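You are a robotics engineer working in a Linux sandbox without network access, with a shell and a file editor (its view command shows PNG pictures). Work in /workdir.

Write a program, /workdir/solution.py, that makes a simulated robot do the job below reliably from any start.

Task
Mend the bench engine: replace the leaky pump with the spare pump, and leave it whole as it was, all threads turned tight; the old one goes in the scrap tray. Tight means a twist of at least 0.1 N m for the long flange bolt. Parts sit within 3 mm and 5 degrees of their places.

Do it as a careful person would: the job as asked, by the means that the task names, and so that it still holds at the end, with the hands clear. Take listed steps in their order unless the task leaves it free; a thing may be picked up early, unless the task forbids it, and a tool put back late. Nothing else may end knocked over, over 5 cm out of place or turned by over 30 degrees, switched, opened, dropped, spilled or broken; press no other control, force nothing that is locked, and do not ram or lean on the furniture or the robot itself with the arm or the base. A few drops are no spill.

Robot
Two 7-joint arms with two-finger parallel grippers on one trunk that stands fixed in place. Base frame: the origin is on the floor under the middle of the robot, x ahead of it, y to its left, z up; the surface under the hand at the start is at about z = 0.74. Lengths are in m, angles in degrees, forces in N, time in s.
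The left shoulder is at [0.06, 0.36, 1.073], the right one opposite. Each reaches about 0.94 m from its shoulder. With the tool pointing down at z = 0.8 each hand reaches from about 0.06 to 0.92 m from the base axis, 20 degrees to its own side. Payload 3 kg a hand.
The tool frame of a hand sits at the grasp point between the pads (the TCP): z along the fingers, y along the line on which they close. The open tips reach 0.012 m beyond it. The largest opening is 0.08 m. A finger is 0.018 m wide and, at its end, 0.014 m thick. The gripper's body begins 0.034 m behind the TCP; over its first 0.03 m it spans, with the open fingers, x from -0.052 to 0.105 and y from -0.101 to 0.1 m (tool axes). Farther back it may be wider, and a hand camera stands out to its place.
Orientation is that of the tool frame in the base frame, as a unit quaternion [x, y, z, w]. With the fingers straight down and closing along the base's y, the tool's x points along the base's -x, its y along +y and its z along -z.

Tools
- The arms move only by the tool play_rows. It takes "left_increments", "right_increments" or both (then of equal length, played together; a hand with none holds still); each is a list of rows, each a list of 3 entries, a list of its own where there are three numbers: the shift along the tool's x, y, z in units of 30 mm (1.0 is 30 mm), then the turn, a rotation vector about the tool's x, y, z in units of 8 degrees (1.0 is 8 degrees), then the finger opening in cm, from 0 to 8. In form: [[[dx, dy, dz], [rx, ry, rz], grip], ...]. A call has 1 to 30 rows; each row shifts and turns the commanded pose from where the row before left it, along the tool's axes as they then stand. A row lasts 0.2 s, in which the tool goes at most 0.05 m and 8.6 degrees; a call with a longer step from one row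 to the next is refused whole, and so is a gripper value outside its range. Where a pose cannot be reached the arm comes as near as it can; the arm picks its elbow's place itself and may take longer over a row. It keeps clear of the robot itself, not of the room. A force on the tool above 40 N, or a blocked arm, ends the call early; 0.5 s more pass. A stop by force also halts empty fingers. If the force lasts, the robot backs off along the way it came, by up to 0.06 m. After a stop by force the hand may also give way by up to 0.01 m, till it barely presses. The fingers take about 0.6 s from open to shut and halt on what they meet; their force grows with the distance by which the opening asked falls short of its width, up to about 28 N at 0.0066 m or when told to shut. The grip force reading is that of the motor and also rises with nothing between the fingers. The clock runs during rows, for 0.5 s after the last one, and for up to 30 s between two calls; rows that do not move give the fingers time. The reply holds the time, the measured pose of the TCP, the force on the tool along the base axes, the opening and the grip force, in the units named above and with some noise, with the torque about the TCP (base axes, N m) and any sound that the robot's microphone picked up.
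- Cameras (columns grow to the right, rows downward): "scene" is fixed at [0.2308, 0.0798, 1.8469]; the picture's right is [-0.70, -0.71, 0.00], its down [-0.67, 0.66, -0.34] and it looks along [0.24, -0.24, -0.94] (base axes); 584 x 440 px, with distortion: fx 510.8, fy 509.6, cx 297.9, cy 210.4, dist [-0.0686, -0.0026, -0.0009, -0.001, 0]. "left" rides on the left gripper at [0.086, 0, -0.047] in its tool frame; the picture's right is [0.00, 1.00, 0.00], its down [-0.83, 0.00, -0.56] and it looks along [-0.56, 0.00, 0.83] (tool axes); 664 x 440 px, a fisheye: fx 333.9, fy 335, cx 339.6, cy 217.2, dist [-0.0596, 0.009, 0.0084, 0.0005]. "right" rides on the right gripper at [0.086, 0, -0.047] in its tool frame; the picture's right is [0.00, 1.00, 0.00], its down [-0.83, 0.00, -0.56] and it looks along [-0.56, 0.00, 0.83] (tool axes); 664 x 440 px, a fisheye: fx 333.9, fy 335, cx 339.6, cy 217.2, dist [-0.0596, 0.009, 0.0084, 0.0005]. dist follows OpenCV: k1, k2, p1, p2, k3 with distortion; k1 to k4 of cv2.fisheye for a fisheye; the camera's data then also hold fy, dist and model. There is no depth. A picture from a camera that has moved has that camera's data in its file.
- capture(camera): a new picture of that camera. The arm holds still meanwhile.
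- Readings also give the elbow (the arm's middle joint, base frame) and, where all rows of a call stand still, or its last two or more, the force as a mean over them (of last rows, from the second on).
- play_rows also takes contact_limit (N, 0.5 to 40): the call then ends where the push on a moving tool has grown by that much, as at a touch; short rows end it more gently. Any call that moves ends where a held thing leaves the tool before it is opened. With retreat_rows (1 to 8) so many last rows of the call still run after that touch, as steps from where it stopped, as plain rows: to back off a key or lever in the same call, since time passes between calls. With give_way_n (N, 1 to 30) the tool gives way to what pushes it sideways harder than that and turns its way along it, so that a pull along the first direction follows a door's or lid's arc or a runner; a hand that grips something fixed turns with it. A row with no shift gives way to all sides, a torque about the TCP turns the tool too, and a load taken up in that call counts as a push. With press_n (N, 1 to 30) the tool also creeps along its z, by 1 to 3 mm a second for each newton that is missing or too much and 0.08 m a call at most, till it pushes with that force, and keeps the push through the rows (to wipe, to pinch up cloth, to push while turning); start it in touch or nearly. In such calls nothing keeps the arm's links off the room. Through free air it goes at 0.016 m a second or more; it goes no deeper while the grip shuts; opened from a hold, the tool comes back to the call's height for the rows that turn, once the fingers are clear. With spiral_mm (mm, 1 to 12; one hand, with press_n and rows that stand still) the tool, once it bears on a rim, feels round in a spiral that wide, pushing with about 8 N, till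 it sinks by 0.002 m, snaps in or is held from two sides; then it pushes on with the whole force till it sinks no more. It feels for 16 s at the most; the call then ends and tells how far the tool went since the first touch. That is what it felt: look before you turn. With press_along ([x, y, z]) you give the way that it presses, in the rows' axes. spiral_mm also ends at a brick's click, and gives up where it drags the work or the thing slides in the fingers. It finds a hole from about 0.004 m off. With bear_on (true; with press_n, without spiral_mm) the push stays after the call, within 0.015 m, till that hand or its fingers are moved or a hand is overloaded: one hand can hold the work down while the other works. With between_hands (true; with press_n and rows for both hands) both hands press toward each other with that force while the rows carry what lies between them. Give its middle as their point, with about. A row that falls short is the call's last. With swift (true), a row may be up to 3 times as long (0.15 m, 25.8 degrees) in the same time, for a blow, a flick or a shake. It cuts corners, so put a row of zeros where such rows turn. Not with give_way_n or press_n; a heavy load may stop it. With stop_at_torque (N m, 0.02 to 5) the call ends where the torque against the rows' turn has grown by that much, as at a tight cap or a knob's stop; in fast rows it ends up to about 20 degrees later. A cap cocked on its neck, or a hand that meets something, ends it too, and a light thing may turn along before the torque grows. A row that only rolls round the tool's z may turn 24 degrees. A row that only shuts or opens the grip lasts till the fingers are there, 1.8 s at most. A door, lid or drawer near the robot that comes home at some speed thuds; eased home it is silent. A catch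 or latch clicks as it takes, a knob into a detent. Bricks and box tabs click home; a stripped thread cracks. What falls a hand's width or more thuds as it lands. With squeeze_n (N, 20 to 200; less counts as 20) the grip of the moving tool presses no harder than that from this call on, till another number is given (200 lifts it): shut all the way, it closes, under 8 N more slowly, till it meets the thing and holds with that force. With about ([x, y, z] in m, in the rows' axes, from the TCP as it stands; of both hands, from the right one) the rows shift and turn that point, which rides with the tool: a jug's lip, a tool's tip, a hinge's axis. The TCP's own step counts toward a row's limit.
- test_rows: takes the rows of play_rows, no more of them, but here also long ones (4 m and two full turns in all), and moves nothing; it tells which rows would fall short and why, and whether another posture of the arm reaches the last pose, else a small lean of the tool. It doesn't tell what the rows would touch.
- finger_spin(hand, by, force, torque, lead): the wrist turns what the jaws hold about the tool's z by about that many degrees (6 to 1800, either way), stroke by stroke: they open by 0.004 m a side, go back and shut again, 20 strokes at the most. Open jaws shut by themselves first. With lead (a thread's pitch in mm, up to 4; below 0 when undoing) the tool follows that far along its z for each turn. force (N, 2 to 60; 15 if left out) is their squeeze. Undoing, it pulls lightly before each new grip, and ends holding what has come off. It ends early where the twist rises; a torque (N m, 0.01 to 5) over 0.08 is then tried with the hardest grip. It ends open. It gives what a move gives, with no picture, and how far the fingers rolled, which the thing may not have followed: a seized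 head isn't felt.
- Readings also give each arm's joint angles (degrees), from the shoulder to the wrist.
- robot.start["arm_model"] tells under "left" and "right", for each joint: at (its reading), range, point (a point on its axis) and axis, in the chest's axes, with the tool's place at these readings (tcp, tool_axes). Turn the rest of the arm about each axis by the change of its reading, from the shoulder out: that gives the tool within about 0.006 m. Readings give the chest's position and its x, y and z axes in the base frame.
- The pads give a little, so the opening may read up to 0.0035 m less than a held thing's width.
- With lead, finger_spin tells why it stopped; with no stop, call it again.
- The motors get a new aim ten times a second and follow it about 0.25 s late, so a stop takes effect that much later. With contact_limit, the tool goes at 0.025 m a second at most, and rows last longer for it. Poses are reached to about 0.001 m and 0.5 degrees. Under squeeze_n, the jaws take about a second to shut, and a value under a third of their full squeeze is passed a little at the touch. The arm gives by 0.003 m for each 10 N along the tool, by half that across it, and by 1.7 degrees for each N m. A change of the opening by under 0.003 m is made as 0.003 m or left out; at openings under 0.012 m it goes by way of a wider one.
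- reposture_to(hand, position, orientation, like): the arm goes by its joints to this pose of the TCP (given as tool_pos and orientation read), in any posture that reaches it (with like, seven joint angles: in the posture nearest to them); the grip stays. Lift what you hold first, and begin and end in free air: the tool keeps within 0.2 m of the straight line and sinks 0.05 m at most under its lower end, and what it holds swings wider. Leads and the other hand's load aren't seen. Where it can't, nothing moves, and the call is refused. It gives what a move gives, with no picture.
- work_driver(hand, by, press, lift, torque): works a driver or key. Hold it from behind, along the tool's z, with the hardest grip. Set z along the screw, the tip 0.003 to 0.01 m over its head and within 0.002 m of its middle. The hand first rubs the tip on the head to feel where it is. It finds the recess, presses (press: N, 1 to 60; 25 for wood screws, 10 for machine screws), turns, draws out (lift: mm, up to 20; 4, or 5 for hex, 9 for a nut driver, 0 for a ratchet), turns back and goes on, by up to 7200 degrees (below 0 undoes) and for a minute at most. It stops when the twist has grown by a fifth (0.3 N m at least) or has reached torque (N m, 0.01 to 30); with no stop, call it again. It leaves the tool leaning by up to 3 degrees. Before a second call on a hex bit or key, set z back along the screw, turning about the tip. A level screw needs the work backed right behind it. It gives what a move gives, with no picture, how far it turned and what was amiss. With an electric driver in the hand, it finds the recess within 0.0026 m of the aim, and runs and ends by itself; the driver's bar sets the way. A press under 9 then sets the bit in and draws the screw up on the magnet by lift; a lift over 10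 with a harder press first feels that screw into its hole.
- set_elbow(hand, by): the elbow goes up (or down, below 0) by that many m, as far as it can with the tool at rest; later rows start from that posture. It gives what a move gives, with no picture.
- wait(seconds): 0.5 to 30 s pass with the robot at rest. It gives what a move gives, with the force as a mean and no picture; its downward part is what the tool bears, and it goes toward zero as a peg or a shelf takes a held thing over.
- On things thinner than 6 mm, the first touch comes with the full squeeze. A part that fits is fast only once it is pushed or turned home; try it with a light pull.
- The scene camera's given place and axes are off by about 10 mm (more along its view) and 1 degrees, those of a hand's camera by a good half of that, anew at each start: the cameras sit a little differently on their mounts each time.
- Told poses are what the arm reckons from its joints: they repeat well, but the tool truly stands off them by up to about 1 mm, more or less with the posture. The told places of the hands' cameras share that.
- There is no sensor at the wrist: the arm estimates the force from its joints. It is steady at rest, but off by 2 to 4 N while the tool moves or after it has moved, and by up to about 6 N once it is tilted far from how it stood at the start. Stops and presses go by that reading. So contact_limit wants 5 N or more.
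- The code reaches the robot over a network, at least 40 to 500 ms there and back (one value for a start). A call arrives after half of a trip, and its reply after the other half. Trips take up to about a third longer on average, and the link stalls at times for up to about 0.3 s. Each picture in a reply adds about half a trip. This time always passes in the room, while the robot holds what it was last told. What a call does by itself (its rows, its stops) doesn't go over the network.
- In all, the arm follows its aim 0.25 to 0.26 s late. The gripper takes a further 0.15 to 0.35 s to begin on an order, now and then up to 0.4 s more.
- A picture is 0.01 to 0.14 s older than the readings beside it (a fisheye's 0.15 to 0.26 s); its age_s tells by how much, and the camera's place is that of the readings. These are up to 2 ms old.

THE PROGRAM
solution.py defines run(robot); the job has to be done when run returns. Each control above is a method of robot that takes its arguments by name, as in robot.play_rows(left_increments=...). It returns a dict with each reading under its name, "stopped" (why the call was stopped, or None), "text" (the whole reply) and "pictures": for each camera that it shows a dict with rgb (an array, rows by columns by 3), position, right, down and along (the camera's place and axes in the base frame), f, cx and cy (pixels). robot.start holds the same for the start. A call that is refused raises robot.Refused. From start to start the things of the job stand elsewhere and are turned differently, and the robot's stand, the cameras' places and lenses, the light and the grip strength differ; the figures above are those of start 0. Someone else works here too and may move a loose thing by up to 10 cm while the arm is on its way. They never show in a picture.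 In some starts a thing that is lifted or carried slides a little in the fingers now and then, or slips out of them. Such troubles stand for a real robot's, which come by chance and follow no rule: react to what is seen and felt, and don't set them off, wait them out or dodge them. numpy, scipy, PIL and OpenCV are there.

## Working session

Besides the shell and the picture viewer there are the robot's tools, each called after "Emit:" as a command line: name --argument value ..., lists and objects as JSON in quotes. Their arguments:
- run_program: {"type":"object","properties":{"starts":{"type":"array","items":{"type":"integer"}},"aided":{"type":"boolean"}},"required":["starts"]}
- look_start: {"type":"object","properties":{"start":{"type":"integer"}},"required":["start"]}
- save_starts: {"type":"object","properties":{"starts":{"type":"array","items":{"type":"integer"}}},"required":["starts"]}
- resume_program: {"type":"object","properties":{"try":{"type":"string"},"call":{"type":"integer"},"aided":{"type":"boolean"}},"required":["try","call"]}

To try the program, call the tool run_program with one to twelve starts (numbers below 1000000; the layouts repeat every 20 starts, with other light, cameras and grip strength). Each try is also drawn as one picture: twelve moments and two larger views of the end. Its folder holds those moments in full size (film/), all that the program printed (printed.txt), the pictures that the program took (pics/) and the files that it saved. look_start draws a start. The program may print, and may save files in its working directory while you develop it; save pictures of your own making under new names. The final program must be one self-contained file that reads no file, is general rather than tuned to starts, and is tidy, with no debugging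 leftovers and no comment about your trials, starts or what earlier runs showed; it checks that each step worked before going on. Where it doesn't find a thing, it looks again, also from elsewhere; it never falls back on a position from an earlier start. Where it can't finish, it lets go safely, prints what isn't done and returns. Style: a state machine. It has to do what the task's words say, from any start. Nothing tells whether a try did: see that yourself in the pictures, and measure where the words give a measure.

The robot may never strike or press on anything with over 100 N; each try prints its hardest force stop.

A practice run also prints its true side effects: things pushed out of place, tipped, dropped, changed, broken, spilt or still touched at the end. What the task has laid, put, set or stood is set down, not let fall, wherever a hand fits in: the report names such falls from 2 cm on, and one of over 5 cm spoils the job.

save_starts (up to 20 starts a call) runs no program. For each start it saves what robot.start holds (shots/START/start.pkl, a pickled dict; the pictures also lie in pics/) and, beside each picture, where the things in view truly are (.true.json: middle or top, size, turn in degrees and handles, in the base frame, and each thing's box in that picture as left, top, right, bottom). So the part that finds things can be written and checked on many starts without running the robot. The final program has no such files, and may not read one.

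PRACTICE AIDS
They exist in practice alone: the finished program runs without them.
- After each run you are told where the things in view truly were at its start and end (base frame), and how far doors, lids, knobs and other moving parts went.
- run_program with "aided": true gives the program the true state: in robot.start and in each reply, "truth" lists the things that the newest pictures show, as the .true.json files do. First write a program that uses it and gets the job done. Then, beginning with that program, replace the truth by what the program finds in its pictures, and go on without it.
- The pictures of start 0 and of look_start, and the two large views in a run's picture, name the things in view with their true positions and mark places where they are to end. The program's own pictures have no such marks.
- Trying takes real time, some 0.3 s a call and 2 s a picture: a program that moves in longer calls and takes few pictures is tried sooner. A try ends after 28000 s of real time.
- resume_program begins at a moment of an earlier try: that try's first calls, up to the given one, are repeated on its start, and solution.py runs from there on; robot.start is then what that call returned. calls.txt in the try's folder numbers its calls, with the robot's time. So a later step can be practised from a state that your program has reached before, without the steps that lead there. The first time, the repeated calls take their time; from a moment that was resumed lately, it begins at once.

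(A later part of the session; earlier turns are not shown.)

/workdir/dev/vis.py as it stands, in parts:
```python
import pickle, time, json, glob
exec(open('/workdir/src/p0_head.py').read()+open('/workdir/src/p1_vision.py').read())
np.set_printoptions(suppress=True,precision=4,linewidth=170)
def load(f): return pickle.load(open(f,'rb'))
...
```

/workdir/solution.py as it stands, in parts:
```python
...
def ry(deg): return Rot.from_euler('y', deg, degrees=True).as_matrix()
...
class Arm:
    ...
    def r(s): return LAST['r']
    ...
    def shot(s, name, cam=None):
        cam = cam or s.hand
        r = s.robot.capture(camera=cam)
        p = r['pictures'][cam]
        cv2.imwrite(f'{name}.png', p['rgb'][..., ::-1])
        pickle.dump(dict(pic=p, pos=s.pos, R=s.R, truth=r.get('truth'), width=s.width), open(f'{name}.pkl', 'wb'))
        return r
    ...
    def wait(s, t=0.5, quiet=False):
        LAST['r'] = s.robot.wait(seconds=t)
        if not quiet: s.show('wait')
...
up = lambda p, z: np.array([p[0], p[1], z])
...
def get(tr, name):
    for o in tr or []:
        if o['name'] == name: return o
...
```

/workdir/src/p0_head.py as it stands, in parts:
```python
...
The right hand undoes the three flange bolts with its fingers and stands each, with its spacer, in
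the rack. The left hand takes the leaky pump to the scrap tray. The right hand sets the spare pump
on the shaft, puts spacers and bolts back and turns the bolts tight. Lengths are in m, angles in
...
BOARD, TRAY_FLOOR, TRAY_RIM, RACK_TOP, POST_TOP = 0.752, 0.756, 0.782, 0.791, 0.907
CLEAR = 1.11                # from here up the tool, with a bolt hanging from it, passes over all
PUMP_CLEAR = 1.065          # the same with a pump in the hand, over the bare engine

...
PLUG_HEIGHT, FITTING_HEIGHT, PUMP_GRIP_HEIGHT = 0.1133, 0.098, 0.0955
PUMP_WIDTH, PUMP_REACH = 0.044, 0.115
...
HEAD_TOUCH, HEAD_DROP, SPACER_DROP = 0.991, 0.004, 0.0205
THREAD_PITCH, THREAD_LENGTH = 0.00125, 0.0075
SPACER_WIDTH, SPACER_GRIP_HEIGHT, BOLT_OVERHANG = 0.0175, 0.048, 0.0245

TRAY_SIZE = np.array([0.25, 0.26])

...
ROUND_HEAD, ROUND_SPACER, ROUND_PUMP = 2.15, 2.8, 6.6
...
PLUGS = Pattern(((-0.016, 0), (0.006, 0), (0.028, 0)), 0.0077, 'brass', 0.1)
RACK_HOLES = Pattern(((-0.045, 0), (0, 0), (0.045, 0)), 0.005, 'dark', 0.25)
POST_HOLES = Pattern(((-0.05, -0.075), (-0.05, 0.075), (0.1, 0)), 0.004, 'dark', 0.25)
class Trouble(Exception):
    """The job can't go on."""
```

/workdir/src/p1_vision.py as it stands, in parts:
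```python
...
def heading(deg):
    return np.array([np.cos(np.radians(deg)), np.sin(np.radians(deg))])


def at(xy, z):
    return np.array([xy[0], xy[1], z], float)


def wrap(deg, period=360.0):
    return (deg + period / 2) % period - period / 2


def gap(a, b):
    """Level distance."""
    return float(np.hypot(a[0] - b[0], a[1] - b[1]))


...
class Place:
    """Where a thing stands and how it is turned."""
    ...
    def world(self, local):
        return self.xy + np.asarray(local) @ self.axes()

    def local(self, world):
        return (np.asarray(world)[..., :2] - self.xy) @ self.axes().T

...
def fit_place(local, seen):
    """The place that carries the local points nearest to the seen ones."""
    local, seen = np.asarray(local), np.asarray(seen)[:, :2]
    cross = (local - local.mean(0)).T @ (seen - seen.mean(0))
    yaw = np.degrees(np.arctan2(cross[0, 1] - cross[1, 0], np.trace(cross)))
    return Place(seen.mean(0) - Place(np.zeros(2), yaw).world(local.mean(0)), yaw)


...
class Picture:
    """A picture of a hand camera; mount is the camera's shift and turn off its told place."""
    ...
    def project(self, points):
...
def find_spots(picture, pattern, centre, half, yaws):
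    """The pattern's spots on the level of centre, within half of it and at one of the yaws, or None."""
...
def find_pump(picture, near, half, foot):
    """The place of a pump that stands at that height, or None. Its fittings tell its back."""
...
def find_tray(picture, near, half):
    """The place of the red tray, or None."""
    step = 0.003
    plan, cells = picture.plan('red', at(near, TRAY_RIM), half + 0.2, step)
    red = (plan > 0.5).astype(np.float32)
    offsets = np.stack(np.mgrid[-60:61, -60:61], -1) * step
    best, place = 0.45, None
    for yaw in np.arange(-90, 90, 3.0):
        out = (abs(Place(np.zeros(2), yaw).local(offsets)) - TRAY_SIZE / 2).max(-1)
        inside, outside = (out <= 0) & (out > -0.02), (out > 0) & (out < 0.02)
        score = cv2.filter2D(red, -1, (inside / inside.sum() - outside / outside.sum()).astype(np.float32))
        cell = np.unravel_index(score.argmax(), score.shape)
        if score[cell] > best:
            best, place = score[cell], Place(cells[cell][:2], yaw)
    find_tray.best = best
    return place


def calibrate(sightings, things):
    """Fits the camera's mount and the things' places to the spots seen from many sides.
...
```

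```bash
cd /workdir/src; python3 - <<'EOF'
s=open('p1_vision.py').read()
s=s.replace("for yaw in np.arange(-90, 90, 3.0):","for yaw in np.arange(-45, 45, 3.0):").replace("    find_tray.best = best\n","")
s=s.replace("out = (abs(Place(np.zeros(2), yaw).local(offsets)) - TRAY_SIZE / 2).max(-1)","out = abs(Place(np.zeros(2), yaw).local(offsets)).max(-1) - TRAY_SIDE / 2")
open('p1_vision.py','w').write(s)
s=open('p0_head.py').read()
s=s.replace("TRAY_SIZE = np.array([0.25, 0.26])","TRAY_SIDE = 0.255\nCAMERA_ON_TOOL = np.array([0.086, 0.0, -0.047])\nLEFT_REST = (0.42, 0.54, 1.2)")
open('p0_head.py','w').write(s)
EOF
cat > p2_arm.py <<'EOF'
# ---------------------------------------------------------------- moving

NOTHING = [0.0, 0.0, 0.0]


def tool_axes(yaw, pitch=0.0):
    """Fingers down; at yaw 0 they close along y and the camera looks ahead."""
    return Rotation.from_euler('ZY', [yaw, 180 + pitch], degrees=True).as_matrix()


def roll_rows(deg, grip, most=24.0):
    """Rows that roll the tool, counterclockwise as seen from above."""
    count = int(np.ceil(abs(deg) / most))
    return [[NOTHING, [0.0, 0.0, -deg / count / 8], grip]] * count


class Arm:
    """One arm, moved in the base frame."""

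    def __init__(self, robot, hand):
        self.robot, self.hand, self.reply = robot, hand, robot.start
        self.grip = min(8.0, 100 * self.width)
        self.aim, self.aim_axes = self.pos, self.axes
        self.load = None        # where and at what yaw the thing in the hand was taken

    def reading(self, name):
        return self.reply[f'{self.hand}_{name}']

    @property
    def pos(self):
        return np.array(self.reading('tool_pos'))

    @property
    def axes(self):
        return Rotation.from_quat(self.reading('orientation')).as_matrix()

    @property
    def width(self):
        return self.reading('gripper_width')

    @property
    def yaw(self):
        """In the range that the wrist covers without winding up."""
        return wrap(np.degrees(np.arctan2(-self.aim_axes[0, 1], self.aim_axes[1, 1])) - 60) + 60

    def holds(self, width, slack):
        return abs(self.width - width) < slack and self.reading('grip_force') > 10

    def play(self, rows, **limits):
        """Plays the rows; tells whether they ran to their end."""
        self.reply = self.robot.play_rows(**{f'{self.hand}_increments': rows}, **limits)
        self.grip = rows[-1][2]
        if self.reply['stopped']:
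            self.aim, self.aim_axes = self.pos, self.axes
            return False
        for shift, turn, _ in rows:
            self.aim = self.aim + self.aim_axes @ shift * 0.03
            self.aim_axes = self.aim_axes @ Rotation.from_rotvec(np.multiply(turn, 8), degrees=True).as_matrix()
        # The joints stick a little, so only a larger miss counts as a drift of the aim.
        miss = Rotation.from_matrix(self.axes.T @ self.aim_axes).as_rotvec()
        self.aim = self.pos + np.clip(self.aim - self.pos, -0.0006, 0.0006)
        self.aim_axes = self.axes @ Rotation.from_rotvec(np.clip(miss, -0.005, 0.005)).as_matrix()
        return True

    def jaws(self, opening):
        if not self.play([[NOTHING, NOTHING, opening]]):
            self.play([[NOTHING, NOTHING, opening]])

    def move(self, pos, yaw=None, pitch=0.0, step=0.04, **limits):
        """Goes along a straight line; tells whether nothing stopped it."""
        yaw0, pitch0 = self.yaw, np.degrees(np.arcsin(self.aim_axes[2, 0]))
        yaw = yaw0 if yaw is None else wrap(yaw - 60) + 60
        way, axes, rows = pos - self.aim, self.aim_axes, []
        count = int(np.ceil(max(np.linalg.norm(way) / step, np.hypot(yaw - yaw0, pitch - pitch0) / 7.5, 1)))
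        for part in np.arange(1, count + 1) / count:
            ahead = tool_axes(yaw0 + part * (yaw - yaw0), pitch0 + part * (pitch - pitch0))
            turn = Rotation.from_matrix(axes.T @ ahead).as_rotvec(degrees=True)
            rows.append([(axes.T @ way / count / 0.03).tolist(), (turn / 8).tolist(), self.grip])
            axes = ahead
        return all(self.play(rows[i:i + 30], **limits) for i in range(0, count, 30))

    def rise(self, by, **how):
        return self.move(self.aim + [0, 0, by], **how)

    def travel(self, pos, yaw, pitch=0.0, clear=CLEAR, step=0.04):
        """Goes up, over and down; tells whether nothing stopped it."""
        if self.pos[2] < clear - 0.02 and not self.move(at(self.aim, clear), step=step):
            return False
        if not self.move(at(pos, max(pos[2], clear)), yaw, pitch, step):
            return False
        return pos[2] > clear - 0.002 or self.move(pos, yaw, pitch, step)

    def settle(self, pos, yaw):
        """Makes good what the last move missed; tells whether the tool is there."""
        for _ in range(2):
            if np.linalg.norm(self.pos - pos) > 0.0009 or abs(wrap(self.yaw - yaw)) > 0.5:
                self.move(pos, yaw, step=0.01, contact_limit=12)
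        return np.linalg.norm(self.pos - pos) < 0.004

    def lower(self, z, push=6, step=0.003):
        """Goes straight down to z or to a touch, and gives the height reached.

        The force reading is rough, so a touch counts only when a second try gets no further.
        """
        for _ in range(6):
            before = self.pos[2]
            if self.move(at(self.aim, z), step=step, contact_limit=push) or before - self.pos[2] < 0.001:
                break
            if self.pos[2] < z + 0.001:
                break
        return self.pos[2]

    def put_back(self):
        """Sets what is in the hand down where it was taken, and lets go."""
        pos, yaw = self.load
        if self.width > 0.005 and self.reading('grip_force') > 10:
            if gap(self.pos, pos) > 0.004:
                self.travel(pos + [0, 0, 0.05], yaw, step=0.02)
            self.lower(pos[2] - 0.003, push=10)
        self.release()

    def release(self):
        self.jaws(ROUND_PUMP if self.width > 0.035 else ROUND_SPACER)
        self.load = None


EOF
cat > p3_job.py <<'EOF'
# ---------------------------------------------------------------- the job

@dataclass
class Bolt:
    """A flange bolt with its spacer. Yaws are the hand's, from the engine's."""
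    name: str
    post: tuple
    grip_yaw: float         # at which the hand's body clears the pump when the fingers reach the spacer
    sweep: float            # how far the fingers can roll about yaw 90 beside the pump
    hole: tuple
    tight: float = None     # the height at which shut fingers touch its head when it is tight
    top: float = None       # the same, as last felt
    parked: np.ndarray = None
    stage: str = 'in the leaky pump'


class Job:
    """The state machine: each state does one step, checks it and gives the next state."""

    def __init__(self, robot):
        self.robot = robot
        self.left, self.right = Arm(robot, 'left'), Arm(robot, 'right')
        self.mount = np.zeros(6)
        self.engine = self.rack = self.tray = self.spare = self.pump = None
        self.bolts = [Bolt('right', POST_HOLES.spots[0], 90, 60, RACK_HOLES.spots[0]),
                      Bolt('left', POST_HOLES.spots[1], 90, 60, RACK_HOLES.spots[1]),
                      Bolt('front', POST_HOLES.spots[2], 180, 120, RACK_HOLES.spots[2])]
        self.bolt = self.bolts[0]
        self.scrapped = self.fitted = False
        self.tries = {}

    def run(self):
        state = self.find_engine
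        try:
            while state:
                state = state()
        except (Trouble, self.robot.Refused) as trouble:
            self.give_up(trouble)

    def again(self, state, why, most=4):
        """The state to try once more, unless that has failed too often."""
        self.tries[why] = self.tries.get(why, 0) + 1
        if self.tries[why] > most:
            raise Trouble(why)
        print(f'Trying again: {why}.')
        return state

    def next_bolt(self, stage):
        """Turns to the first bolt at that stage; tells whether there is one."""
        waiting = [bolt for bolt in self.bolts if bolt.stage == stage]
        if waiting:
            self.bolt = waiting[0]
        return bool(waiting)

    # ---- looking

    def capture(self):
        self.robot.wait(seconds=0.5)
        return Picture(self.robot.capture(camera='right')['pictures']['right'], self.mount)

    def look(self, target, yaw=0.0, pitch=0.0, slant=24.0, distance=0.2):
        """A picture of the target, seen at that slant from the vertical."""
        sight = at(heading(yaw) * np.sin(np.radians(slant)), -np.cos(np.radians(slant)))
        pos = target - sight * distance - tool_axes(yaw, pitch) @ CAMERA_ON_TOOL
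        self.right.jaws(8.0)
        if not self.right.travel(at(pos, max(pos[2], CLEAR - 0.01)), yaw, pitch, clear=CLEAR - 0.01):
            raise Trouble('the right hand was blocked on its way')
        return self.capture()

    def search(self, what, find, near, z, distance):
        """Looks from one place after another till find(picture, near) gives the thing."""
        for shift in ((0, 0), (0, -0.12), (0, 0.12), (-0.1, 0), (0.1, 0)):
            for yaw, slant in ((0, 24), (90, 30)):
                found = find(self.look(at(near + shift, z), yaw, 0, slant, distance), near + shift)
                if found:
                    return found
        raise Trouble(f'{what} is not to be seen')

    def see_engine_pump(self, near, distance=0.2):
        return self.search('the pump on the engine', lambda picture, xy: find_pump(picture, xy, 0.22, POST_TOP),
                           near, POST_TOP + PLUG_HEIGHT, distance)

    def see_spare(self):
        near = self.spare.xy if self.spare else self.engine.world((0.04, -0.33))
        self.spare = self.search('the spare pump', lambda picture, xy: find_pump(picture, xy, 0.18, BOARD),
                                 near, BOARD + PLUG_HEIGHT, 0.3)

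    def see_bare_engine(self):
        """Finds the posts, which the pump hides, and the tray beside them."""
        def find(picture, xy):
            holes = find_spots(picture, POST_HOLES, at(xy, POST_TOP), 0.12, self.engine.yaw + np.array([-45, 45]))
            self.tray = find_tray(picture, self.tray.xy, 0.12) or self.tray
            return holes is not None and fit_place(POST_HOLES.spots, holes)

        seen = self.search('the bare engine', find, self.engine.xy, POST_TOP, 0.28)
        if gap(seen.xy, self.engine.xy) > 0.002 or abs(seen.yaw - self.engine.yaw) > 1:
            self.engine = seen

    # ---- states: finding the things

    def find_engine(self):
        if not self.left.travel(np.array(LEFT_REST), 0):
            raise Trouble('the left hand was blocked on its way')
        self.engine = self.see_engine_pump(np.array([0.52, 0.0]), 0.28)
        return self.survey

    def survey(self):
        """Sees pump and rack from several sides, which also tells how the camera sits."""
        def find_rack(picture, xy):
            holes = find_spots(picture, RACK_HOLES, at(xy, RACK_TOP), 0.2, self.engine.yaw + np.array([0, 180]))
            return holes is not None and fit_place(RACK_HOLES.spots, holes)

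        plug_level = POST_TOP + PLUG_HEIGHT
        views = ((0, 0, 24, 0.2), (90, 20, 24, 0.2), (180, 0, 24, 0.14), (90, -15, 34, 0.16))
        pictures = [self.look(at(self.engine.xy, plug_level), *view) for view in views]
        beside = self.engine.world((0, -0.22))
        rack = self.search('the rack', find_rack, beside, RACK_TOP, 0.35)
        pictures.append(self.look(at(rack.xy, RACK_TOP), 0, 0, 19, 0.35))
        things, sightings = [(PLUGS, self.engine, plug_level), (RACK_HOLES, rack, RACK_TOP)], []
        for k, (pattern, place, z) in enumerate(things):
            for picture in pictures[:len(views) + k]:
                spots = find_spots(picture, pattern, at(place.xy, z), 0.035, place.yaw + np.array([-10, 10]))
                if spots is not None:
                    sightings.append((picture, k, picture.project(spots)))
        seen = [k for _, k, _ in sightings]
        if seen.count(0) < 3 or seen.count(1) < 2:
            return self.again(self.find_engine, 'pump and rack were not seen from enough sides')
        mount, places, misfit = calibrate(sightings, things)
        if misfit > 0.8:
            return self.again(self.find_engine, 'the views of pump and rack disagree')
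        self.mount, (self.engine, self.rack) = mount, places
        self.tray = self.search('the scrap tray', lambda picture, xy: find_tray(picture, xy, 0.2),
                                self.engine.world((0.04, 0.15)), TRAY_RIM, 0.4)
        return self.check_rack

    def rack_room(self, spare):
        """The room between a spare pump at that place and fingers at the rack's holes."""
        fingers = [(hole + along, across) for hole, _ in RACK_HOLES.spots
                   for along in (-0.011, 0.011) for across in np.linspace(-0.04, 0.04, 9)]
        x, y = spare.local(self.rack.world(fingers)).T
        fittings = np.hypot(np.maximum(abs(x + 0.043) - 0.043, 0), np.maximum(abs(y) - 0.04, 0))
        return min(fittings.min(), np.hypot(x, y).min() - 0.052)

    def check_rack(self):
        self.see_spare()
        return self.feel_bolt if self.rack_room(self.spare) > 0.012 else self.shift_spare

    def shift_spare(self):
        """Stands the spare pump further from the rack."""
        if not self.take_spare_up(0.012):
            return self.again(self.check_rack, 'the spare pump could not be shifted')
        aside = Place(self.spare.xy, self.spare.yaw)
        while self.rack_room(aside) < 0.025:
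            aside.xy = aside.xy + 0.005 * heading(self.rack.yaw - 90)
        if self.right.move(at(aside.xy, self.right.aim[2]), step=0.005, contact_limit=12):
            self.right.load = at(aside.xy, self.right.load[0][2]), self.right.load[1]
        self.right.put_back()
        self.right.rise(0.05)
        return self.again(self.check_rack, 'the spare pump stood in the way at the rack', 6)

    # ---- handling bolts

    def post(self):
        return self.engine.world(self.bolt.post)

    def touch_head(self, xy, yaw, lowest, highest):
        """The height at which shut fingers touch a bolt's head, or None if they find none."""
        arm = self.right
        above = at(xy, highest + 0.003)
        if gap(arm.pos, xy) > 0.01:
            arm.travel(above + [0, 0, 0.01], yaw)
        else:
            arm.move(at(arm.aim, above[2]))
        arm.move(above, yaw, step=0.01, contact_limit=10)
        arm.jaws(0.0)
        arm.settle(above, yaw)
        height = arm.lower(lowest - 0.005, step=0.0025)
        arm.rise(0.005)
        return height if height > lowest - 0.003 else None

    def feel_thread(self):
        """How far the bolt stands above tight."""
        bolt = self.bolt
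        highest = (bolt.top if bolt.top and bolt.stage == 'started' else bolt.tight + THREAD_LENGTH) + 0.001
        bolt.top = self.touch_head(self.post(), self.engine.yaw + 90, bolt.tight, highest)
        if bolt.top is None:
            raise Trouble(f'the {bolt.name} bolt is not in its place')
        return bolt.top - bolt.tight

    def straddle_head(self, yaw):
        arm = self.right
        arm.jaws(ROUND_HEAD)
        arm.move(at(self.post(), self.bolt.top + 0.004), yaw)
        arm.lower(self.bolt.top - HEAD_DROP, push=8)

    def turn_bolt(self, turns):
        """Turns the bolt stroke by stroke, out for turns above 0; the fingers follow the thread."""
        arm, bolt = self.right, self.bolt
        sweep = np.sign(turns) * bolt.sweep
        yaw = self.engine.yaw + 90 - sweep / 2
        stroke = ([[NOTHING, NOTHING, 0.0]] + roll_rows(sweep, 0.0)
                  + [[NOTHING, NOTHING, ROUND_HEAD]] + roll_rows(-sweep, ROUND_HEAD))
        strokes, per_call = int(np.ceil(360 * turns / sweep)), 30 // len(stroke)
        self.straddle_head(yaw)
        for done in range(0, strokes, per_call):
            top = bolt.top + THREAD_PITCH * done * sweep / 360
            arm.settle(at(self.post(), np.clip(top, bolt.tight, bolt.tight + THREAD_LENGTH) - HEAD_DROP), yaw)
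            if not arm.play(stroke * min(per_call, strokes - done)):
                arm.jaws(ROUND_HEAD)

    def resists(self):
        """One slow stroke inward; tells whether the head stood still, so that its corners wedged the jaws apart."""
        arm = self.right
        yaw = self.engine.yaw + 120
        arm.move(at(self.post(), self.bolt.tight - HEAD_DROP), yaw, step=0.003, contact_limit=12)
        arm.settle(at(self.post(), self.bolt.tight - HEAD_DROP), yaw)
        arm.jaws(0.0)
        widths = [arm.width]
        for _ in range(4):
            arm.play(roll_rows(-15, 0.0, 5))
            widths.append(arm.width)
        arm.jaws(ROUND_HEAD)
        self.widths = widths
        return np.ptp(widths) > 0.0005

    def take_spacer_up(self, pos, yaw):
        """Lifts a spacer with the bolt that hangs in it; tells whether both are in the hand."""
        arm = self.right
        if gap(arm.pos, pos) > 0.01:
            arm.travel(pos + [0, 0, 0.04], yaw)
        arm.jaws(ROUND_SPACER)
        arm.move(pos + [0, 0, 0.035], yaw)
        arm.settle(pos + [0, 0, 0.035], yaw)
        if arm.lower(pos[2], push=8, step=0.004) > pos[2] + 0.003:
            arm.rise(0.03)
            return False
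        arm.settle(pos, yaw)
        arm.jaws(0.0)
        arm.load = arm.pos, yaw
        if self.has_spacer() and arm.rise(0.05, step=0.004, contact_limit=10) and self.has_spacer():
            return True
        arm.put_back()
        arm.rise(0.03)
        return False

    def has_spacer(self):
        return self.right.holds(SPACER_WIDTH, 0.0013)

    def stand_spacer(self, xy, yaw, surface):
        """Carries the spacer over a hole, lowers the bolt into it and lets go; gives the tool's place."""
        arm = self.right
        level = surface + SPACER_GRIP_HEIGHT
        above = at(xy, level + BOLT_OVERHANG + 0.012)
        if not (arm.travel(above, yaw) and arm.settle(above, yaw) and self.has_spacer()):
            arm.put_back()
            return None
        if arm.lower(level - 0.008, step=0.0025) > level + 0.012:
            arm.rise(0.02)
            arm.put_back()
            return None
        pos = arm.pos
        arm.release()
        return pos

    def stir_spacer(self, pos, yaw, radius):
        """Moves a standing spacer round a small circle, so that its bolt finds the hole."""
        arm = self.right
        arm.jaws(ROUND_SPACER)
        arm.move(pos + [0, 0, 0.04], yaw)
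        arm.lower(pos[2], push=8)
        arm.jaws(0.0)
        for angle in range(0, 361, 45):
            arm.move(at(pos[:2] + radius * heading(angle), pos[2] + 0.003), contact_limit=8)
        arm.move(pos + [0, 0, 0.003], contact_limit=8)
        arm.lower(pos[2] - 0.003)
        arm.release()

    def hangs_in_hole(self, pos, yaw, expected):
        """Tells whether the bolt in the spacer at pos went down to the expected height; helps it if not."""
        for radius in (0.0015, 0.003, 0.0045, None):
            top = self.touch_head(pos[:2], yaw, expected, expected + BOLT_OVERHANG + 0.002)
            if top is None or top < expected + 0.004:
                return top is not None
            if radius:
                self.stir_spacer(pos, yaw, radius)
        return False

    # ---- states: taking the bolts out

    def feel_bolt(self):
        bolt = self.bolt
        seen = self.see_engine_pump(self.engine.xy)
        if gap(seen.xy, self.engine.xy) > 0.003:
            self.engine = seen
            return self.again(self.survey, 'the engine has moved')
        if bolt.tight is None:
            top = self.touch_head(self.post(), self.engine.yaw + 90, HEAD_TOUCH, HEAD_TOUCH + 0.004)
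            if top is None:
                return self.again(self.find_engine, f'the {bolt.name} bolt was not felt')
            bolt.tight = bolt.top = top
        else:
            self.feel_thread()
        return self.undo_bolt

    def undo_bolt(self):
        bolt = self.bolt
        self.turn_bolt(max(bolt.tight + THREAD_LENGTH - bolt.top, 0) / THREAD_PITCH + 0.6)
        if self.feel_thread() < THREAD_LENGTH - 0.0012:
            return self.again(self.undo_bolt, f'the {bolt.name} bolt is not out of its thread')
        return self.lift_bolt

    def lift_bolt(self):
        bolt = self.bolt
        if not self.take_spacer_up(at(self.post(), bolt.tight - SPACER_DROP), self.engine.yaw + bolt.grip_yaw):
            return self.again(self.feel_bolt, f'the {bolt.name} bolt did not come out with its spacer')
        return self.park_bolt

    def park_bolt(self):
        bolt = self.bolt
        bolt.parked = self.stand_spacer(self.rack.world(bolt.hole), self.rack.yaw, RACK_TOP)
        if bolt.parked is None:
            return self.again(self.check_rack, f'the {bolt.name} bolt did not get to the rack')
        bolt.stage = 'in the rack'
        if not self.hangs_in_hole(bolt.parked, self.rack.yaw, RACK_TOP + SPACER_GRIP_HEIGHT + SPACER_DROP):
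            raise Trouble(f'the {bolt.name} bolt does not stand in the rack')
        return self.check_rack if self.next_bolt('in the leaky pump') else self.lift_leaky

    # ---- handling pumps

    def take_pump_up(self, arm, xy, yaw, foot, by):
        """Grips the head of a pump from just above it and lifts; tells whether the pump came along."""
        grip = at(xy, foot + PUMP_GRIP_HEIGHT)
        arm.jaws(ROUND_PUMP)
        arm.move(grip + [0, 0, 0.04], yaw)
        arm.settle(grip + [0, 0, 0.04], yaw)
        if arm.lower(grip[2], push=8, step=0.005) < grip[2] + 0.003:
            arm.jaws(0.0)
            arm.load = arm.pos, yaw
            if arm.holds(PUMP_WIDTH, 0.002) and arm.rise(by + 0.006, step=0.006) and self.has_pump(arm):
                return True
            arm.put_back()
        arm.jaws(ROUND_PUMP)
        arm.rise(0.05)
        return False

    def has_pump(self, arm):
        return arm.holds(PUMP_WIDTH, 0.002) and arm.reading('force')[2] < -9

    def take_spare_up(self, by):
        """Looks again from close by, as the spare pump may have been moved, and lifts it."""
        arm = self.right
        yaw = wrap(self.spare.yaw - 80, 180) + 80
        arm.jaws(ROUND_PUMP)
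        if not arm.travel(at(self.spare.xy, BOARD + PUMP_GRIP_HEIGHT + 0.07), yaw):
            return False
        seen = find_pump(self.capture(), self.spare.xy, 0.01, BOARD)
        if seen is None:
            before = self.spare
            self.see_spare()
            if gap(before.xy, self.spare.xy) > 0.003 or abs(wrap(before.yaw - self.spare.yaw)) > 3:
                return False
            arm.travel(at(self.spare.xy, BOARD + PUMP_GRIP_HEIGHT + 0.07), yaw)
        else:
            self.spare = Place(seen.xy, self.spare.yaw + wrap(seen.yaw - self.spare.yaw, 180))
        return self.take_pump_up(arm, self.spare.xy, yaw + wrap(self.spare.yaw - yaw, 180), BOARD, by)

    def rest_right(self):
        self.right.travel(at(self.engine.world((-0.05, -0.3)), CLEAR + 0.04), 0)

    # ---- states: changing the pump

    def lift_leaky(self):
        self.pump = self.see_engine_pump(self.engine.xy)
        self.rest_right()
        self.left.travel(at(self.pump.xy, CLEAR), self.pump.yaw)
        if not self.take_pump_up(self.left, self.pump.xy, self.pump.yaw, POST_TOP, 0.06):
            self.left.travel(np.array(LEFT_REST), 0)
            return self.again(self.lift_leaky, 'the leaky pump did not come off')
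        return self.scrap_leaky

    def scrap_leaky(self):
        arm, level = self.left, TRAY_FLOOR + PUMP_GRIP_HEIGHT

        def go_over_tray(z):
            return arm.travel(at(self.tray.world((-0.016, 0)), z), self.tray.yaw, clear=PUMP_CLEAR, step=0.02)

        if go_over_tray(PUMP_CLEAR):
            self.see_bare_engine()
        if self.has_pump(arm) and go_over_tray(level + 0.04) and self.has_pump(arm):
            if arm.lower(level - 0.012, push=10) > level + 0.01:
                arm.move(at(arm.aim, PUMP_CLEAR), step=0.02)
                return self.again(self.scrap_leaky, 'the leaky pump met something above the floor of the tray')
        elif self.has_pump(arm):
            return self.again(self.scrap_leaky, 'the way to the tray was blocked')
        arm.release()
        arm.travel(np.array(LEFT_REST), 0)
        return self.check_scrap

    def check_scrap(self):
        def find(picture, xy):
            self.tray = find_tray(picture, self.tray.xy, 0.12) or self.tray
            return find_pump(picture, xy, 0.2, TRAY_FLOOR)

        self.pump = self.search('the leaky pump', find, self.tray.xy + [0, -0.12], TRAY_FLOOR + PLUG_HEIGHT, 0.3)
        self.scrapped = abs(self.tray.local(self.pump.world(POST_HOLES.spots))).max() < TRAY_SIDE / 2 - 0.008
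        if self.scrapped:
            return self.lift_spare
        self.rest_right()
        yaw = wrap(self.pump.yaw, 180)
        self.left.travel(at(self.pump.xy, TRAY_FLOOR + PUMP_GRIP_HEIGHT + 0.07), yaw)
        lifted = self.take_pump_up(self.left, self.pump.xy, yaw, TRAY_FLOOR, 0.06)
        return self.again(self.scrap_leaky if lifted else self.check_scrap, 'the leaky pump is not in the tray')

    def lift_spare(self):
        self.see_bare_engine()
        self.see_spare()
        if not self.take_spare_up(0.06):
            return self.again(self.lift_spare, 'the spare pump did not come up', 6)
        return self.fit_spare

    def fit_spare(self):
        arm, level = self.right, POST_TOP + PUMP_GRIP_HEIGHT
        yaw = self.engine.yaw + (0 if abs(wrap(arm.load[1] - self.spare.yaw)) < 90 else 180)
        above = at(self.engine.xy, level + 0.045)
        if arm.travel(above, yaw, clear=PUMP_CLEAR, step=0.02) and arm.settle(above, yaw) and self.has_pump(arm):
            if arm.lower(level - 0.012, push=12) < level + 0.012:
                arm.release()
                arm.rise(0.05)
                return self.align_spare
            arm.move(at(arm.aim, PUMP_CLEAR), step=0.006)
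        arm.put_back()
        arm.rise(0.05)
        return self.again(self.lift_spare, 'the spare pump did not go onto the shaft')

    def align_spare(self):
        """Turns the pump on its shaft till its ears lie over the posts."""
        arm = self.right
        self.pump = self.see_engine_pump(self.engine.xy)
        skew = wrap(self.pump.yaw - self.engine.yaw)
        self.fitted = gap(self.pump.xy, self.engine.xy) < 0.0025 and abs(skew) < 0.6
        if self.fitted:
            return self.fetch_bolt
        grip = at(self.engine.xy, POST_TOP + PUMP_GRIP_HEIGHT)
        arm.jaws(ROUND_PUMP)
        arm.travel(grip + [0, 0, 0.045], self.pump.yaw)
        arm.lower(grip[2], push=8, step=0.005)
        arm.jaws(0.0)
        if arm.holds(PUMP_WIDTH, 0.002):
            arm.rise(0.004)
            for swing in (2, -2, 0):
                arm.move(at(self.engine.xy, arm.aim[2]), self.engine.yaw + swing)
            arm.lower(grip[2] - 0.008, push=10)
        arm.release()
        arm.rise(0.05)
        return self.again(self.align_spare, 'the spare pump does not sit square on the engine')

    # ---- states: putting the bolts in

    def fetch_bolt(self):
        if not self.next_bolt('in the rack'):
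            return self.start_bolt
        if not self.take_spacer_up(self.bolt.parked, self.rack.yaw):
            return self.again(self.fetch_bolt, f'the {self.bolt.name} bolt did not come out of the rack')
        return self.insert_bolt

    def insert_bolt(self):
        bolt = self.bolt
        yaw = self.engine.yaw + bolt.grip_yaw
        pos = self.stand_spacer(self.post(), yaw, bolt.tight - SPACER_DROP - SPACER_GRIP_HEIGHT)
        if pos is None:
            return self.again(self.align_spare, f'the {bolt.name} bolt did not go into the pump')
        bolt.stage = 'loose in the spare pump'
        if not self.hangs_in_hole(pos, yaw, bolt.tight + THREAD_LENGTH):
            raise Trouble(f'the {bolt.name} bolt does not stand in the pump')
        bolt.top = bolt.tight + THREAD_LENGTH
        return self.start_bolt

    def start_bolt(self):
        bolt = self.bolt
        self.turn_bolt(-2)
        if self.feel_thread() > THREAD_LENGTH - 0.0012:
            return self.again(self.start_bolt, f'the {bolt.name} bolt does not take its thread')
        bolt.stage = 'started'
        if self.next_bolt('in the rack'):
            return self.fetch_bolt
        self.bolt = bolt
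        return self.tighten_bolt

    def tighten_bolt(self):
        bolt = self.bolt
        self.turn_bolt(-max(bolt.top - bolt.tight, 0.0001) / THREAD_PITCH)
        in_a_row = 0
        for _ in range(8):
            in_a_row = in_a_row + 1 if self.resists() else 0
            if in_a_row == 3:
                break
        if self.feel_thread() > 0.0012 or in_a_row < 3:
            return self.again(self.tighten_bolt, f'the {bolt.name} bolt is not tight')
        bolt.stage = 'tight'
        return self.tighten_bolt if self.next_bolt('started') else self.withdraw

    # ---- the end

    def withdraw(self):
        self.rest_right()
        self.right.jaws(8.0)
        print('Done: the spare pump is on, its bolts are tight and the leaky pump is in the scrap tray.')

    def give_up(self, why):
        for arm in (self.left, self.right):
            if arm.load:
                arm.put_back()
            arm.jaws(max(arm.grip, ROUND_SPACER))
            arm.move(at(arm.aim, max(arm.aim[2], CLEAR + 0.04)))
        undone = [f'the {bolt.name} bolt is {bolt.stage}' for bolt in self.bolts if bolt.stage != 'tight']
        undone += ['the leaky pump is not in the scrap tray'] * (not self.scrapped)
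        undone += ['the spare pump is not on the engine'] * (not self.fitted)
        print(f'Stopped, as {why}. Not done: {"; ".join(undone)}.')


def run(robot):
    Job(robot).run()
EOF
cat > dev_log.py <<'EOF'


# ---- dev logging
import time as _time, pickle as _pickle
np.set_printoptions(suppress=True, precision=4, linewidth=200)
_T0 = _time.time(); _LOG = open('log.txt', 'w'); _J = {}
def _log(*a): print(*a, file=_LOG, flush=True)
_play = Arm.play
def _play2(self, rows, **kw):
    ok = _play(self, rows, **kw); r = self.reply; _J['t'] = r['time_s']
    e = Rotation.from_matrix(self.axes @ tool_axes(0).T).as_euler('xyz', degrees=True).round(1)
    _log(f"  [{r['time_s']:.0f}] {self.hand[0]} n{len(rows)} {kw.get('contact_limit', '')} p{self.pos} e{e} F{self.reading('force')} w{self.width} g{self.reading('grip_force')}", (r['stopped'] or '')[:75], 'REACH' if 'reach' in r['text'] else '')
    return ok
Arm.play = _play2
def _truth(job):
    tr = job.robot.capture(camera='right').get('truth') if 'truth' in job.robot.start else None
    for o in tr or []:
        if any(n in o['name'] for n in ('pump', 'spacer', 'bolt')) and 'leaflet' not in o['name']:
            s = f"{o['name']} {o['centre']} {o['yaw']} {o['tilt']}"
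            if s not in _J: _J[s] = 1; _log('     T', s)
def _wrap(name, truth):
    f = getattr(Job, name)
    def g(self, *a, **k):
        _log(f"{name} {self.bolt.name} t={_J.get('t', 0):.0f} real={_time.time() - _T0:.0f}")
        out = f(self, *a, **k)
        _log(f"{name} ->", getattr(out, '__name__', out), *( [self.widths] if name == 'resists' else []), *([self.engine, self.rack, self.mount, self.tray] if name == 'survey' else []), *([self.pump] if name == 'align_spare' else []))
        if truth: _truth(self)
        return out
    g.__name__ = name; setattr(Job, name, g)
for _n in 'find_engine survey check_rack shift_spare feel_bolt undo_bolt lift_bolt park_bolt lift_leaky scrap_leaky check_scrap lift_spare fit_spare align_spare fetch_bolt insert_bolt start_bolt tighten_bolt touch_head resists stir_spacer stand_spacer'.split():
    _wrap(_n, _n in ('survey', 'undo_bolt', 'lift_bolt', 'park_bolt', 'lift_spare', 'fit_spare', 'fetch_bolt', 'insert_bolt', 'start_bolt', 'tighten_bolt', 'stand_spacer'))
EOF
cat > /workdir/build.sh <<'EOF'
#!/bin/sh
cd /workdir/src; cat p0_head.py p1_vision.py p2_arm.py p3_job.py "$@" > ../solution.py; python3 -m py_compile ../solution.py && wc -l ../solution.py
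EOF
chmod +x /workdir/build.sh; /workdir/build.sh dev_log.py; cd /workdir; python3 - <<'EOF'
import sys; sys.path.insert(0,'.')
import os; os.chdir('/tmp')
sys.path.insert(0,'/workdir')
import solution as s, numpy as np
from scipy.spatial.transform import Rotation as Rot
rz=lambda d:Rot.from_euler('z',d,degrees=True).as_matrix(); ry=lambda d:Rot.from_euler('y',d,degrees=True).as_matrix()
A=s.tool_axes(70,20); print(abs(A-rz(70)@ry(20)@np.diag([-1,1,-1])).max(), np.degrees(np.arcsin(A[2,0])), np.degrees(np.arctan2(-A[0,1],A[1,1])))
EOF
```

```text
919 ../solution.py
1.1102230246251565e-16 19.999999999999993 70.0
```

```bash
cd /workdir/src; python3 - <<'EOF'
s=open('p2_arm.py').read()
s=s.replace('''    def jaws(self, opening):
        if not self.play([[NOTHING, NOTHING, opening]]):
            self.play([[NOTHING, NOTHING, opening]])
''','''    def jaws(self, opening):
        there = self.grip == opening and abs(100 * self.width - opening) < 0.15
        if not (there or self.play([[NOTHING, NOTHING, opening]])):
            self.play([[NOTHING, NOTHING, opening]])
''')
s=s.replace("return pos[2] > clear - 0.002 or self.move(pos, yaw, pitch, step)","return pos[2] > clear - 0.002 or self.move(pos, yaw, pitch, min(step, 0.025))")
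s=s.replace('''    def lower(self, z,''','''    def hover(self, pos, yaw, opening):
        """Brings the empty fingers, at that opening, to pos from above."""
        if gap(self.pos, pos) > 0.012:
            self.travel(at(pos, CLEAR), yaw)
        elif self.pos[2] < pos[2] - 0.002:
            self.move(at(self.aim, pos[2]), step=0.02)
        self.jaws(opening)
        if not (self.move(pos, yaw, step=0.025) and self.settle(pos, yaw)):
            raise Trouble(f'the {self.hand} hand cannot get to {np.round(pos, 3)}')

    def lower(self, z,''')
open('p2_arm.py','w').write(s)
s=open('p3_job.py').read()
s=s.replace("        self.right.jaws(8.0)\n        if not self.right.travel(at(pos","        if not self.right.travel(at(pos")
s=s.replace('''        above = at(xy, highest + 0.003)
        if gap(arm.pos, xy) > 0.01:
            arm.travel(above + [0, 0, 0.01], yaw)
        else:
            arm.move(at(arm.aim, above[2]))
        arm.move(above, yaw, step=0.01, contact_limit=10)
        arm.jaws(0.0)
        arm.settle(above, yaw)
''','''        arm.hover(at(xy, highest + 0.004), yaw, 0.0)
''')
s=s.replace('''        arm.jaws(ROUND_HEAD)
        arm.move(at(self.post(), self.bolt.top + 0.004), yaw)
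''','''        arm.hover(at(self.post(), self.bolt.top + 0.004), yaw, ROUND_HEAD)
''')
s=s.replace('''        if gap(arm.pos, pos) > 0.01:
            arm.travel(pos + [0, 0, 0.04], yaw)
        arm.jaws(ROUND_SPACER)
        arm.move(pos + [0, 0, 0.035], yaw)
        arm.settle(pos + [0, 0, 0.035], yaw)
''','''        arm.hover(pos + [0, 0, 0.035], yaw, ROUND_SPACER)
''')
s=s.replace('''        arm.jaws(ROUND_SPACER)
        arm.move(pos + [0, 0, 0.04], yaw)
''','''        arm.hover(pos + [0, 0, 0.05], yaw, ROUND_SPACER)
''')
s=s.replace('''        arm.jaws(ROUND_PUMP)
        arm.move(grip + [0, 0, 0.04], yaw)
        arm.settle(grip + [0, 0, 0.04], yaw)
''','''        arm.hover(grip + [0, 0, 0.04], yaw, ROUND_PUMP)
''')
s=s.replace('''        arm.jaws(ROUND_PUMP)
        arm.travel(grip + [0, 0, 0.045], self.pump.yaw)
''','''        arm.hover(grip + [0, 0, 0.045], self.pump.yaw, ROUND_PUMP)
''')
s=s.replace("        self.left.travel(at(self.pump.xy, CLEAR), self.pump.yaw)\n","")
s=s.replace("        self.left.travel(at(self.pump.xy, TRAY_FLOOR + PUMP_GRIP_HEIGHT + 0.07), yaw)\n","")
s=s.replace('''        if not self.next_bolt('in the rack'):
            return self.start_bolt
''','''        self.next_bolt('in the rack')
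''')
open('p3_job.py','w').write(s)
EOF
/workdir/build.sh dev_log.py
```

```text
910 ../solution.py
```

Emit:
run_program --starts '[1,15,7,13]' --aided true

```text
start 1: the program ran to its end; ended at 1182 s after 531 calls; force stops 0; side effects: none; picture: runs/017_start1/film.png
truly, at the start (base frame, m): spare pump middle [0.601, -0.208, 0.808], turned -54.0 degrees; spacer middle [0.464, 0.215, 0.945], turned -90.0 degrees; spacer middle [0.464, 0.065, 0.945], turned -90.0 degrees; spacer middle [0.614, 0.14, 0.945], turned -90.0 degrees; long flange bolt middle [0.464, 0.215, 0.939], turned -90.0 degrees; long flange bolt middle [0.464, 0.065, 0.939], turned -90.0 degrees; long flange bolt middle [0.614, 0.14, 0.939], turned -90.0 degrees; leaky pump middle [0.53, 0.14, 0.963], turned -90.0 degrees; swap scrap top [0.555, 0.425, 0.756], turned -90.0 degrees; bench engine middle [0.56, 0.14, 0.846], turned -90.0 degrees; scrap tray middle [0.555, 0.425, 0.767], turned -90.0 degrees
truly, at the end (base frame, m): spare pump middle [0.53, 0.14, 0.963], turned -90.0 degrees; spacer middle [0.464, 0.215, 0.945], turned -91.0 degrees; spacer middle [0.464, 0.065, 0.945], turned -90.0 degrees; spacer middle [0.615, 0.14, 0.945], turned -90.0 degrees; long flange bolt middle [0.464, 0.215, 0.939], turned 64.0 degrees; long flange bolt middle [0.464, 0.065, 0.939], turned 51.0 degrees; long flange bolt middle [0.614, 0.14, 0.939], turned 44.0 degrees; leaky pump middle [0.554, 0.42, 0.812], turned -90.0 degrees; swap scrap top [0.555, 0.425, 0.756], turned -90.0 degrees; bench engine middle [0.56, 0.14, 0.846], turned -90.0 degrees
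Done: the spare pump is on, its bolts are tight and the leaky pump is in the scrap tray.

start 15: the program ran to its end; ended at 1234 s after 563 calls; force stops 0; side effects: none; picture: runs/017_start15/film.png
truly, at the start (base frame, m): spare pump middle [0.553, -0.325, 0.808], turned -100.0 degrees; spacer middle [0.464, 0.015, 0.945], turned -90.0 degrees; spacer middle [0.464, -0.135, 0.945], turned -90.0 degrees; spacer middle [0.614, -0.06, 0.945], turned -90.0 degrees; long flange bolt middle [0.464, 0.015, 0.939], turned -90.0 degrees; long flange bolt middle [0.464, -0.135, 0.939], turned -90.0 degrees; long flange bolt middle [0.614, -0.06, 0.939], turned -90.0 degrees; leaky pump middle [0.53, -0.06, 0.963], turned -90.0 degrees; swap scrap top [0.555, 0.225, 0.756], turned -90.0 degrees; bench engine middle [0.56, -0.06, 0.846], turned -90.0 degrees; scrap tray middle [0.555, 0.225, 0.767], turned -90.0 degrees
truly, at the end (base frame, m): spare pump middle [0.53, -0.06, 0.963], turned -90.0 degrees; spacer middle [0.465, 0.015, 0.945], turned -90.0 degrees; spacer middle [0.464, -0.135, 0.945], turned -91.0 degrees; spacer middle [0.614, -0.06, 0.945], turned -90.0 degrees; long flange bolt middle [0.464, 0.015, 0.939], turned 47.0 degrees; long flange bolt middle [0.464, -0.135, 0.939], turned 45.0 degrees; long flange bolt middle [0.614, -0.06, 0.939], turned 40.0 degrees; leaky pump middle [0.554, 0.218, 0.812], turned -90.0 degrees; swap scrap top [0.555, 0.225, 0.756], turned -90.0 degrees; bench engine middle [0.56, -0.06, 0.846], turned -90.0 degrees
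Trying again: the spare pump stood in the way at the rack.
Trying again: the spare pump does not sit square on the engine.
Done: the spare pump is on, its bolts are tight and the leaky pump is in the scrap tray.

start 7: the program ran to its end; ended at 1233 s after 521 calls; force stops 0; side effects: none; picture: runs/017_start7/film.png
truly, at the start (base frame, m): spare pump middle [0.629, -0.504, 0.808], turned 55.0 degrees; spacer middle [0.564, -0.085, 0.945], turned -90.0 degrees; spacer middle [0.564, -0.235, 0.945], turned -90.0 degrees; spacer middle [0.714, -0.16, 0.945], turned -90.0 degrees; long flange bolt middle [0.564, -0.085, 0.939], turned -90.0 degrees; long flange bolt middle [0.564, -0.235, 0.939], turned -90.0 degrees; long flange bolt middle [0.714, -0.16, 0.939], turned -90.0 degrees; leaky pump middle [0.63, -0.16, 0.963], turned -90.0 degrees; swap scrap top [0.655, 0.125, 0.756], turned -90.0 degrees; bench engine middle [0.66, -0.16, 0.846], turned -90.0 degrees
truly, at the end (base frame, m): spare pump middle [0.63, -0.16, 0.963], turned -90.0 degrees; spacer middle [0.564, -0.085, 0.945], turned -90.0 degrees; spacer middle [0.564, -0.235, 0.945], turned -90.0 degrees; spacer middle [0.714, -0.16, 0.945], turned -91.0 degrees; long flange bolt middle [0.564, -0.085, 0.939], turned 52.0 degrees; long flange bolt middle [0.564, -0.235, 0.939], turned 52.0 degrees; long flange bolt middle [0.714, -0.16, 0.939], turned 42.0 degrees; leaky pump middle [0.654, 0.12, 0.812], turned -90.0 degrees; swap scrap top [0.655, 0.125, 0.756], turned -90.0 degrees; bench engine middle [0.66, -0.16, 0.846], turned -90.0 degrees
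Done: the spare pump is on, its bolts are tight and the leaky pump is in the scrap tray.

start 13: the program ran to its end; ended at 1030 s after 404 calls; force stops 0; side effects: none; picture: runs/017_start13/film.png
truly, at the start (base frame, m): spare pump middle [0.554, -0.476, 0.808], turned -88.0 degrees; spacer middle [0.364, -0.085, 0.945], turned -90.0 degrees; spacer middle [0.364, -0.235, 0.945], turned -90.0 degrees; spacer middle [0.514, -0.16, 0.945], turned -90.0 degrees; long flange bolt middle [0.364, -0.085, 0.939], turned -90.0 degrees; long flange bolt middle [0.364, -0.235, 0.939], turned -90.0 degrees; long flange bolt middle [0.514, -0.16, 0.939], turned -90.0 degrees; leaky pump middle [0.43, -0.16, 0.963], turned -90.0 degrees; swap scrap top [0.455, 0.125, 0.756], turned -90.0 degrees; bench engine middle [0.46, -0.16, 0.846], turned -90.0 degrees; scrap tray middle [0.455, 0.125, 0.767], turned -90.0 degrees; pump change leaflet middle [0.737, -0.074, 0.873], turned -88.0 degrees; engine board middle [0.455, -0.16, 0.766], turned -90.0 degrees
truly, at the end (base frame, m): spare pump middle [0.431, -0.16, 0.963], turned -90.0 degrees; spacer middle [0.365, -0.084, 0.945], turned -90.0 degrees; spacer middle [0.365, -0.234, 0.945], turned -90.0 degrees; spacer middle [0.332, -0.329, 0.814], turned 180.0 degrees; long flange bolt middle [0.364, -0.085, 0.943], turned 179.0 degrees; long flange bolt middle [0.364, -0.235, 0.943], turned 179.0 degrees; long flange bolt middle [0.331, -0.329, 0.808], turned 44.0 degrees; leaky pump middle [0.454, 0.119, 0.812], turned -90.0 degrees; swap scrap top [0.455, 0.125, 0.756], turned -90.0 degrees; bench engine middle [0.46, -0.16, 0.846], turned -90.0 degrees; engine board middle [0.455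, -0.16, 0.766], turned -90.0 degrees
Trying again: the front bolt did not come out of the rack.
Trying again: the front bolt did not come out of the rack.
Trying again: the front bolt did not come out of the rack.
Trying again: the front bolt did not come out of the rack.
Stopped, as the front bolt did not come out of the rack. Not done: the right bolt is started; the left bolt is started; the front bolt is in the rack.
```

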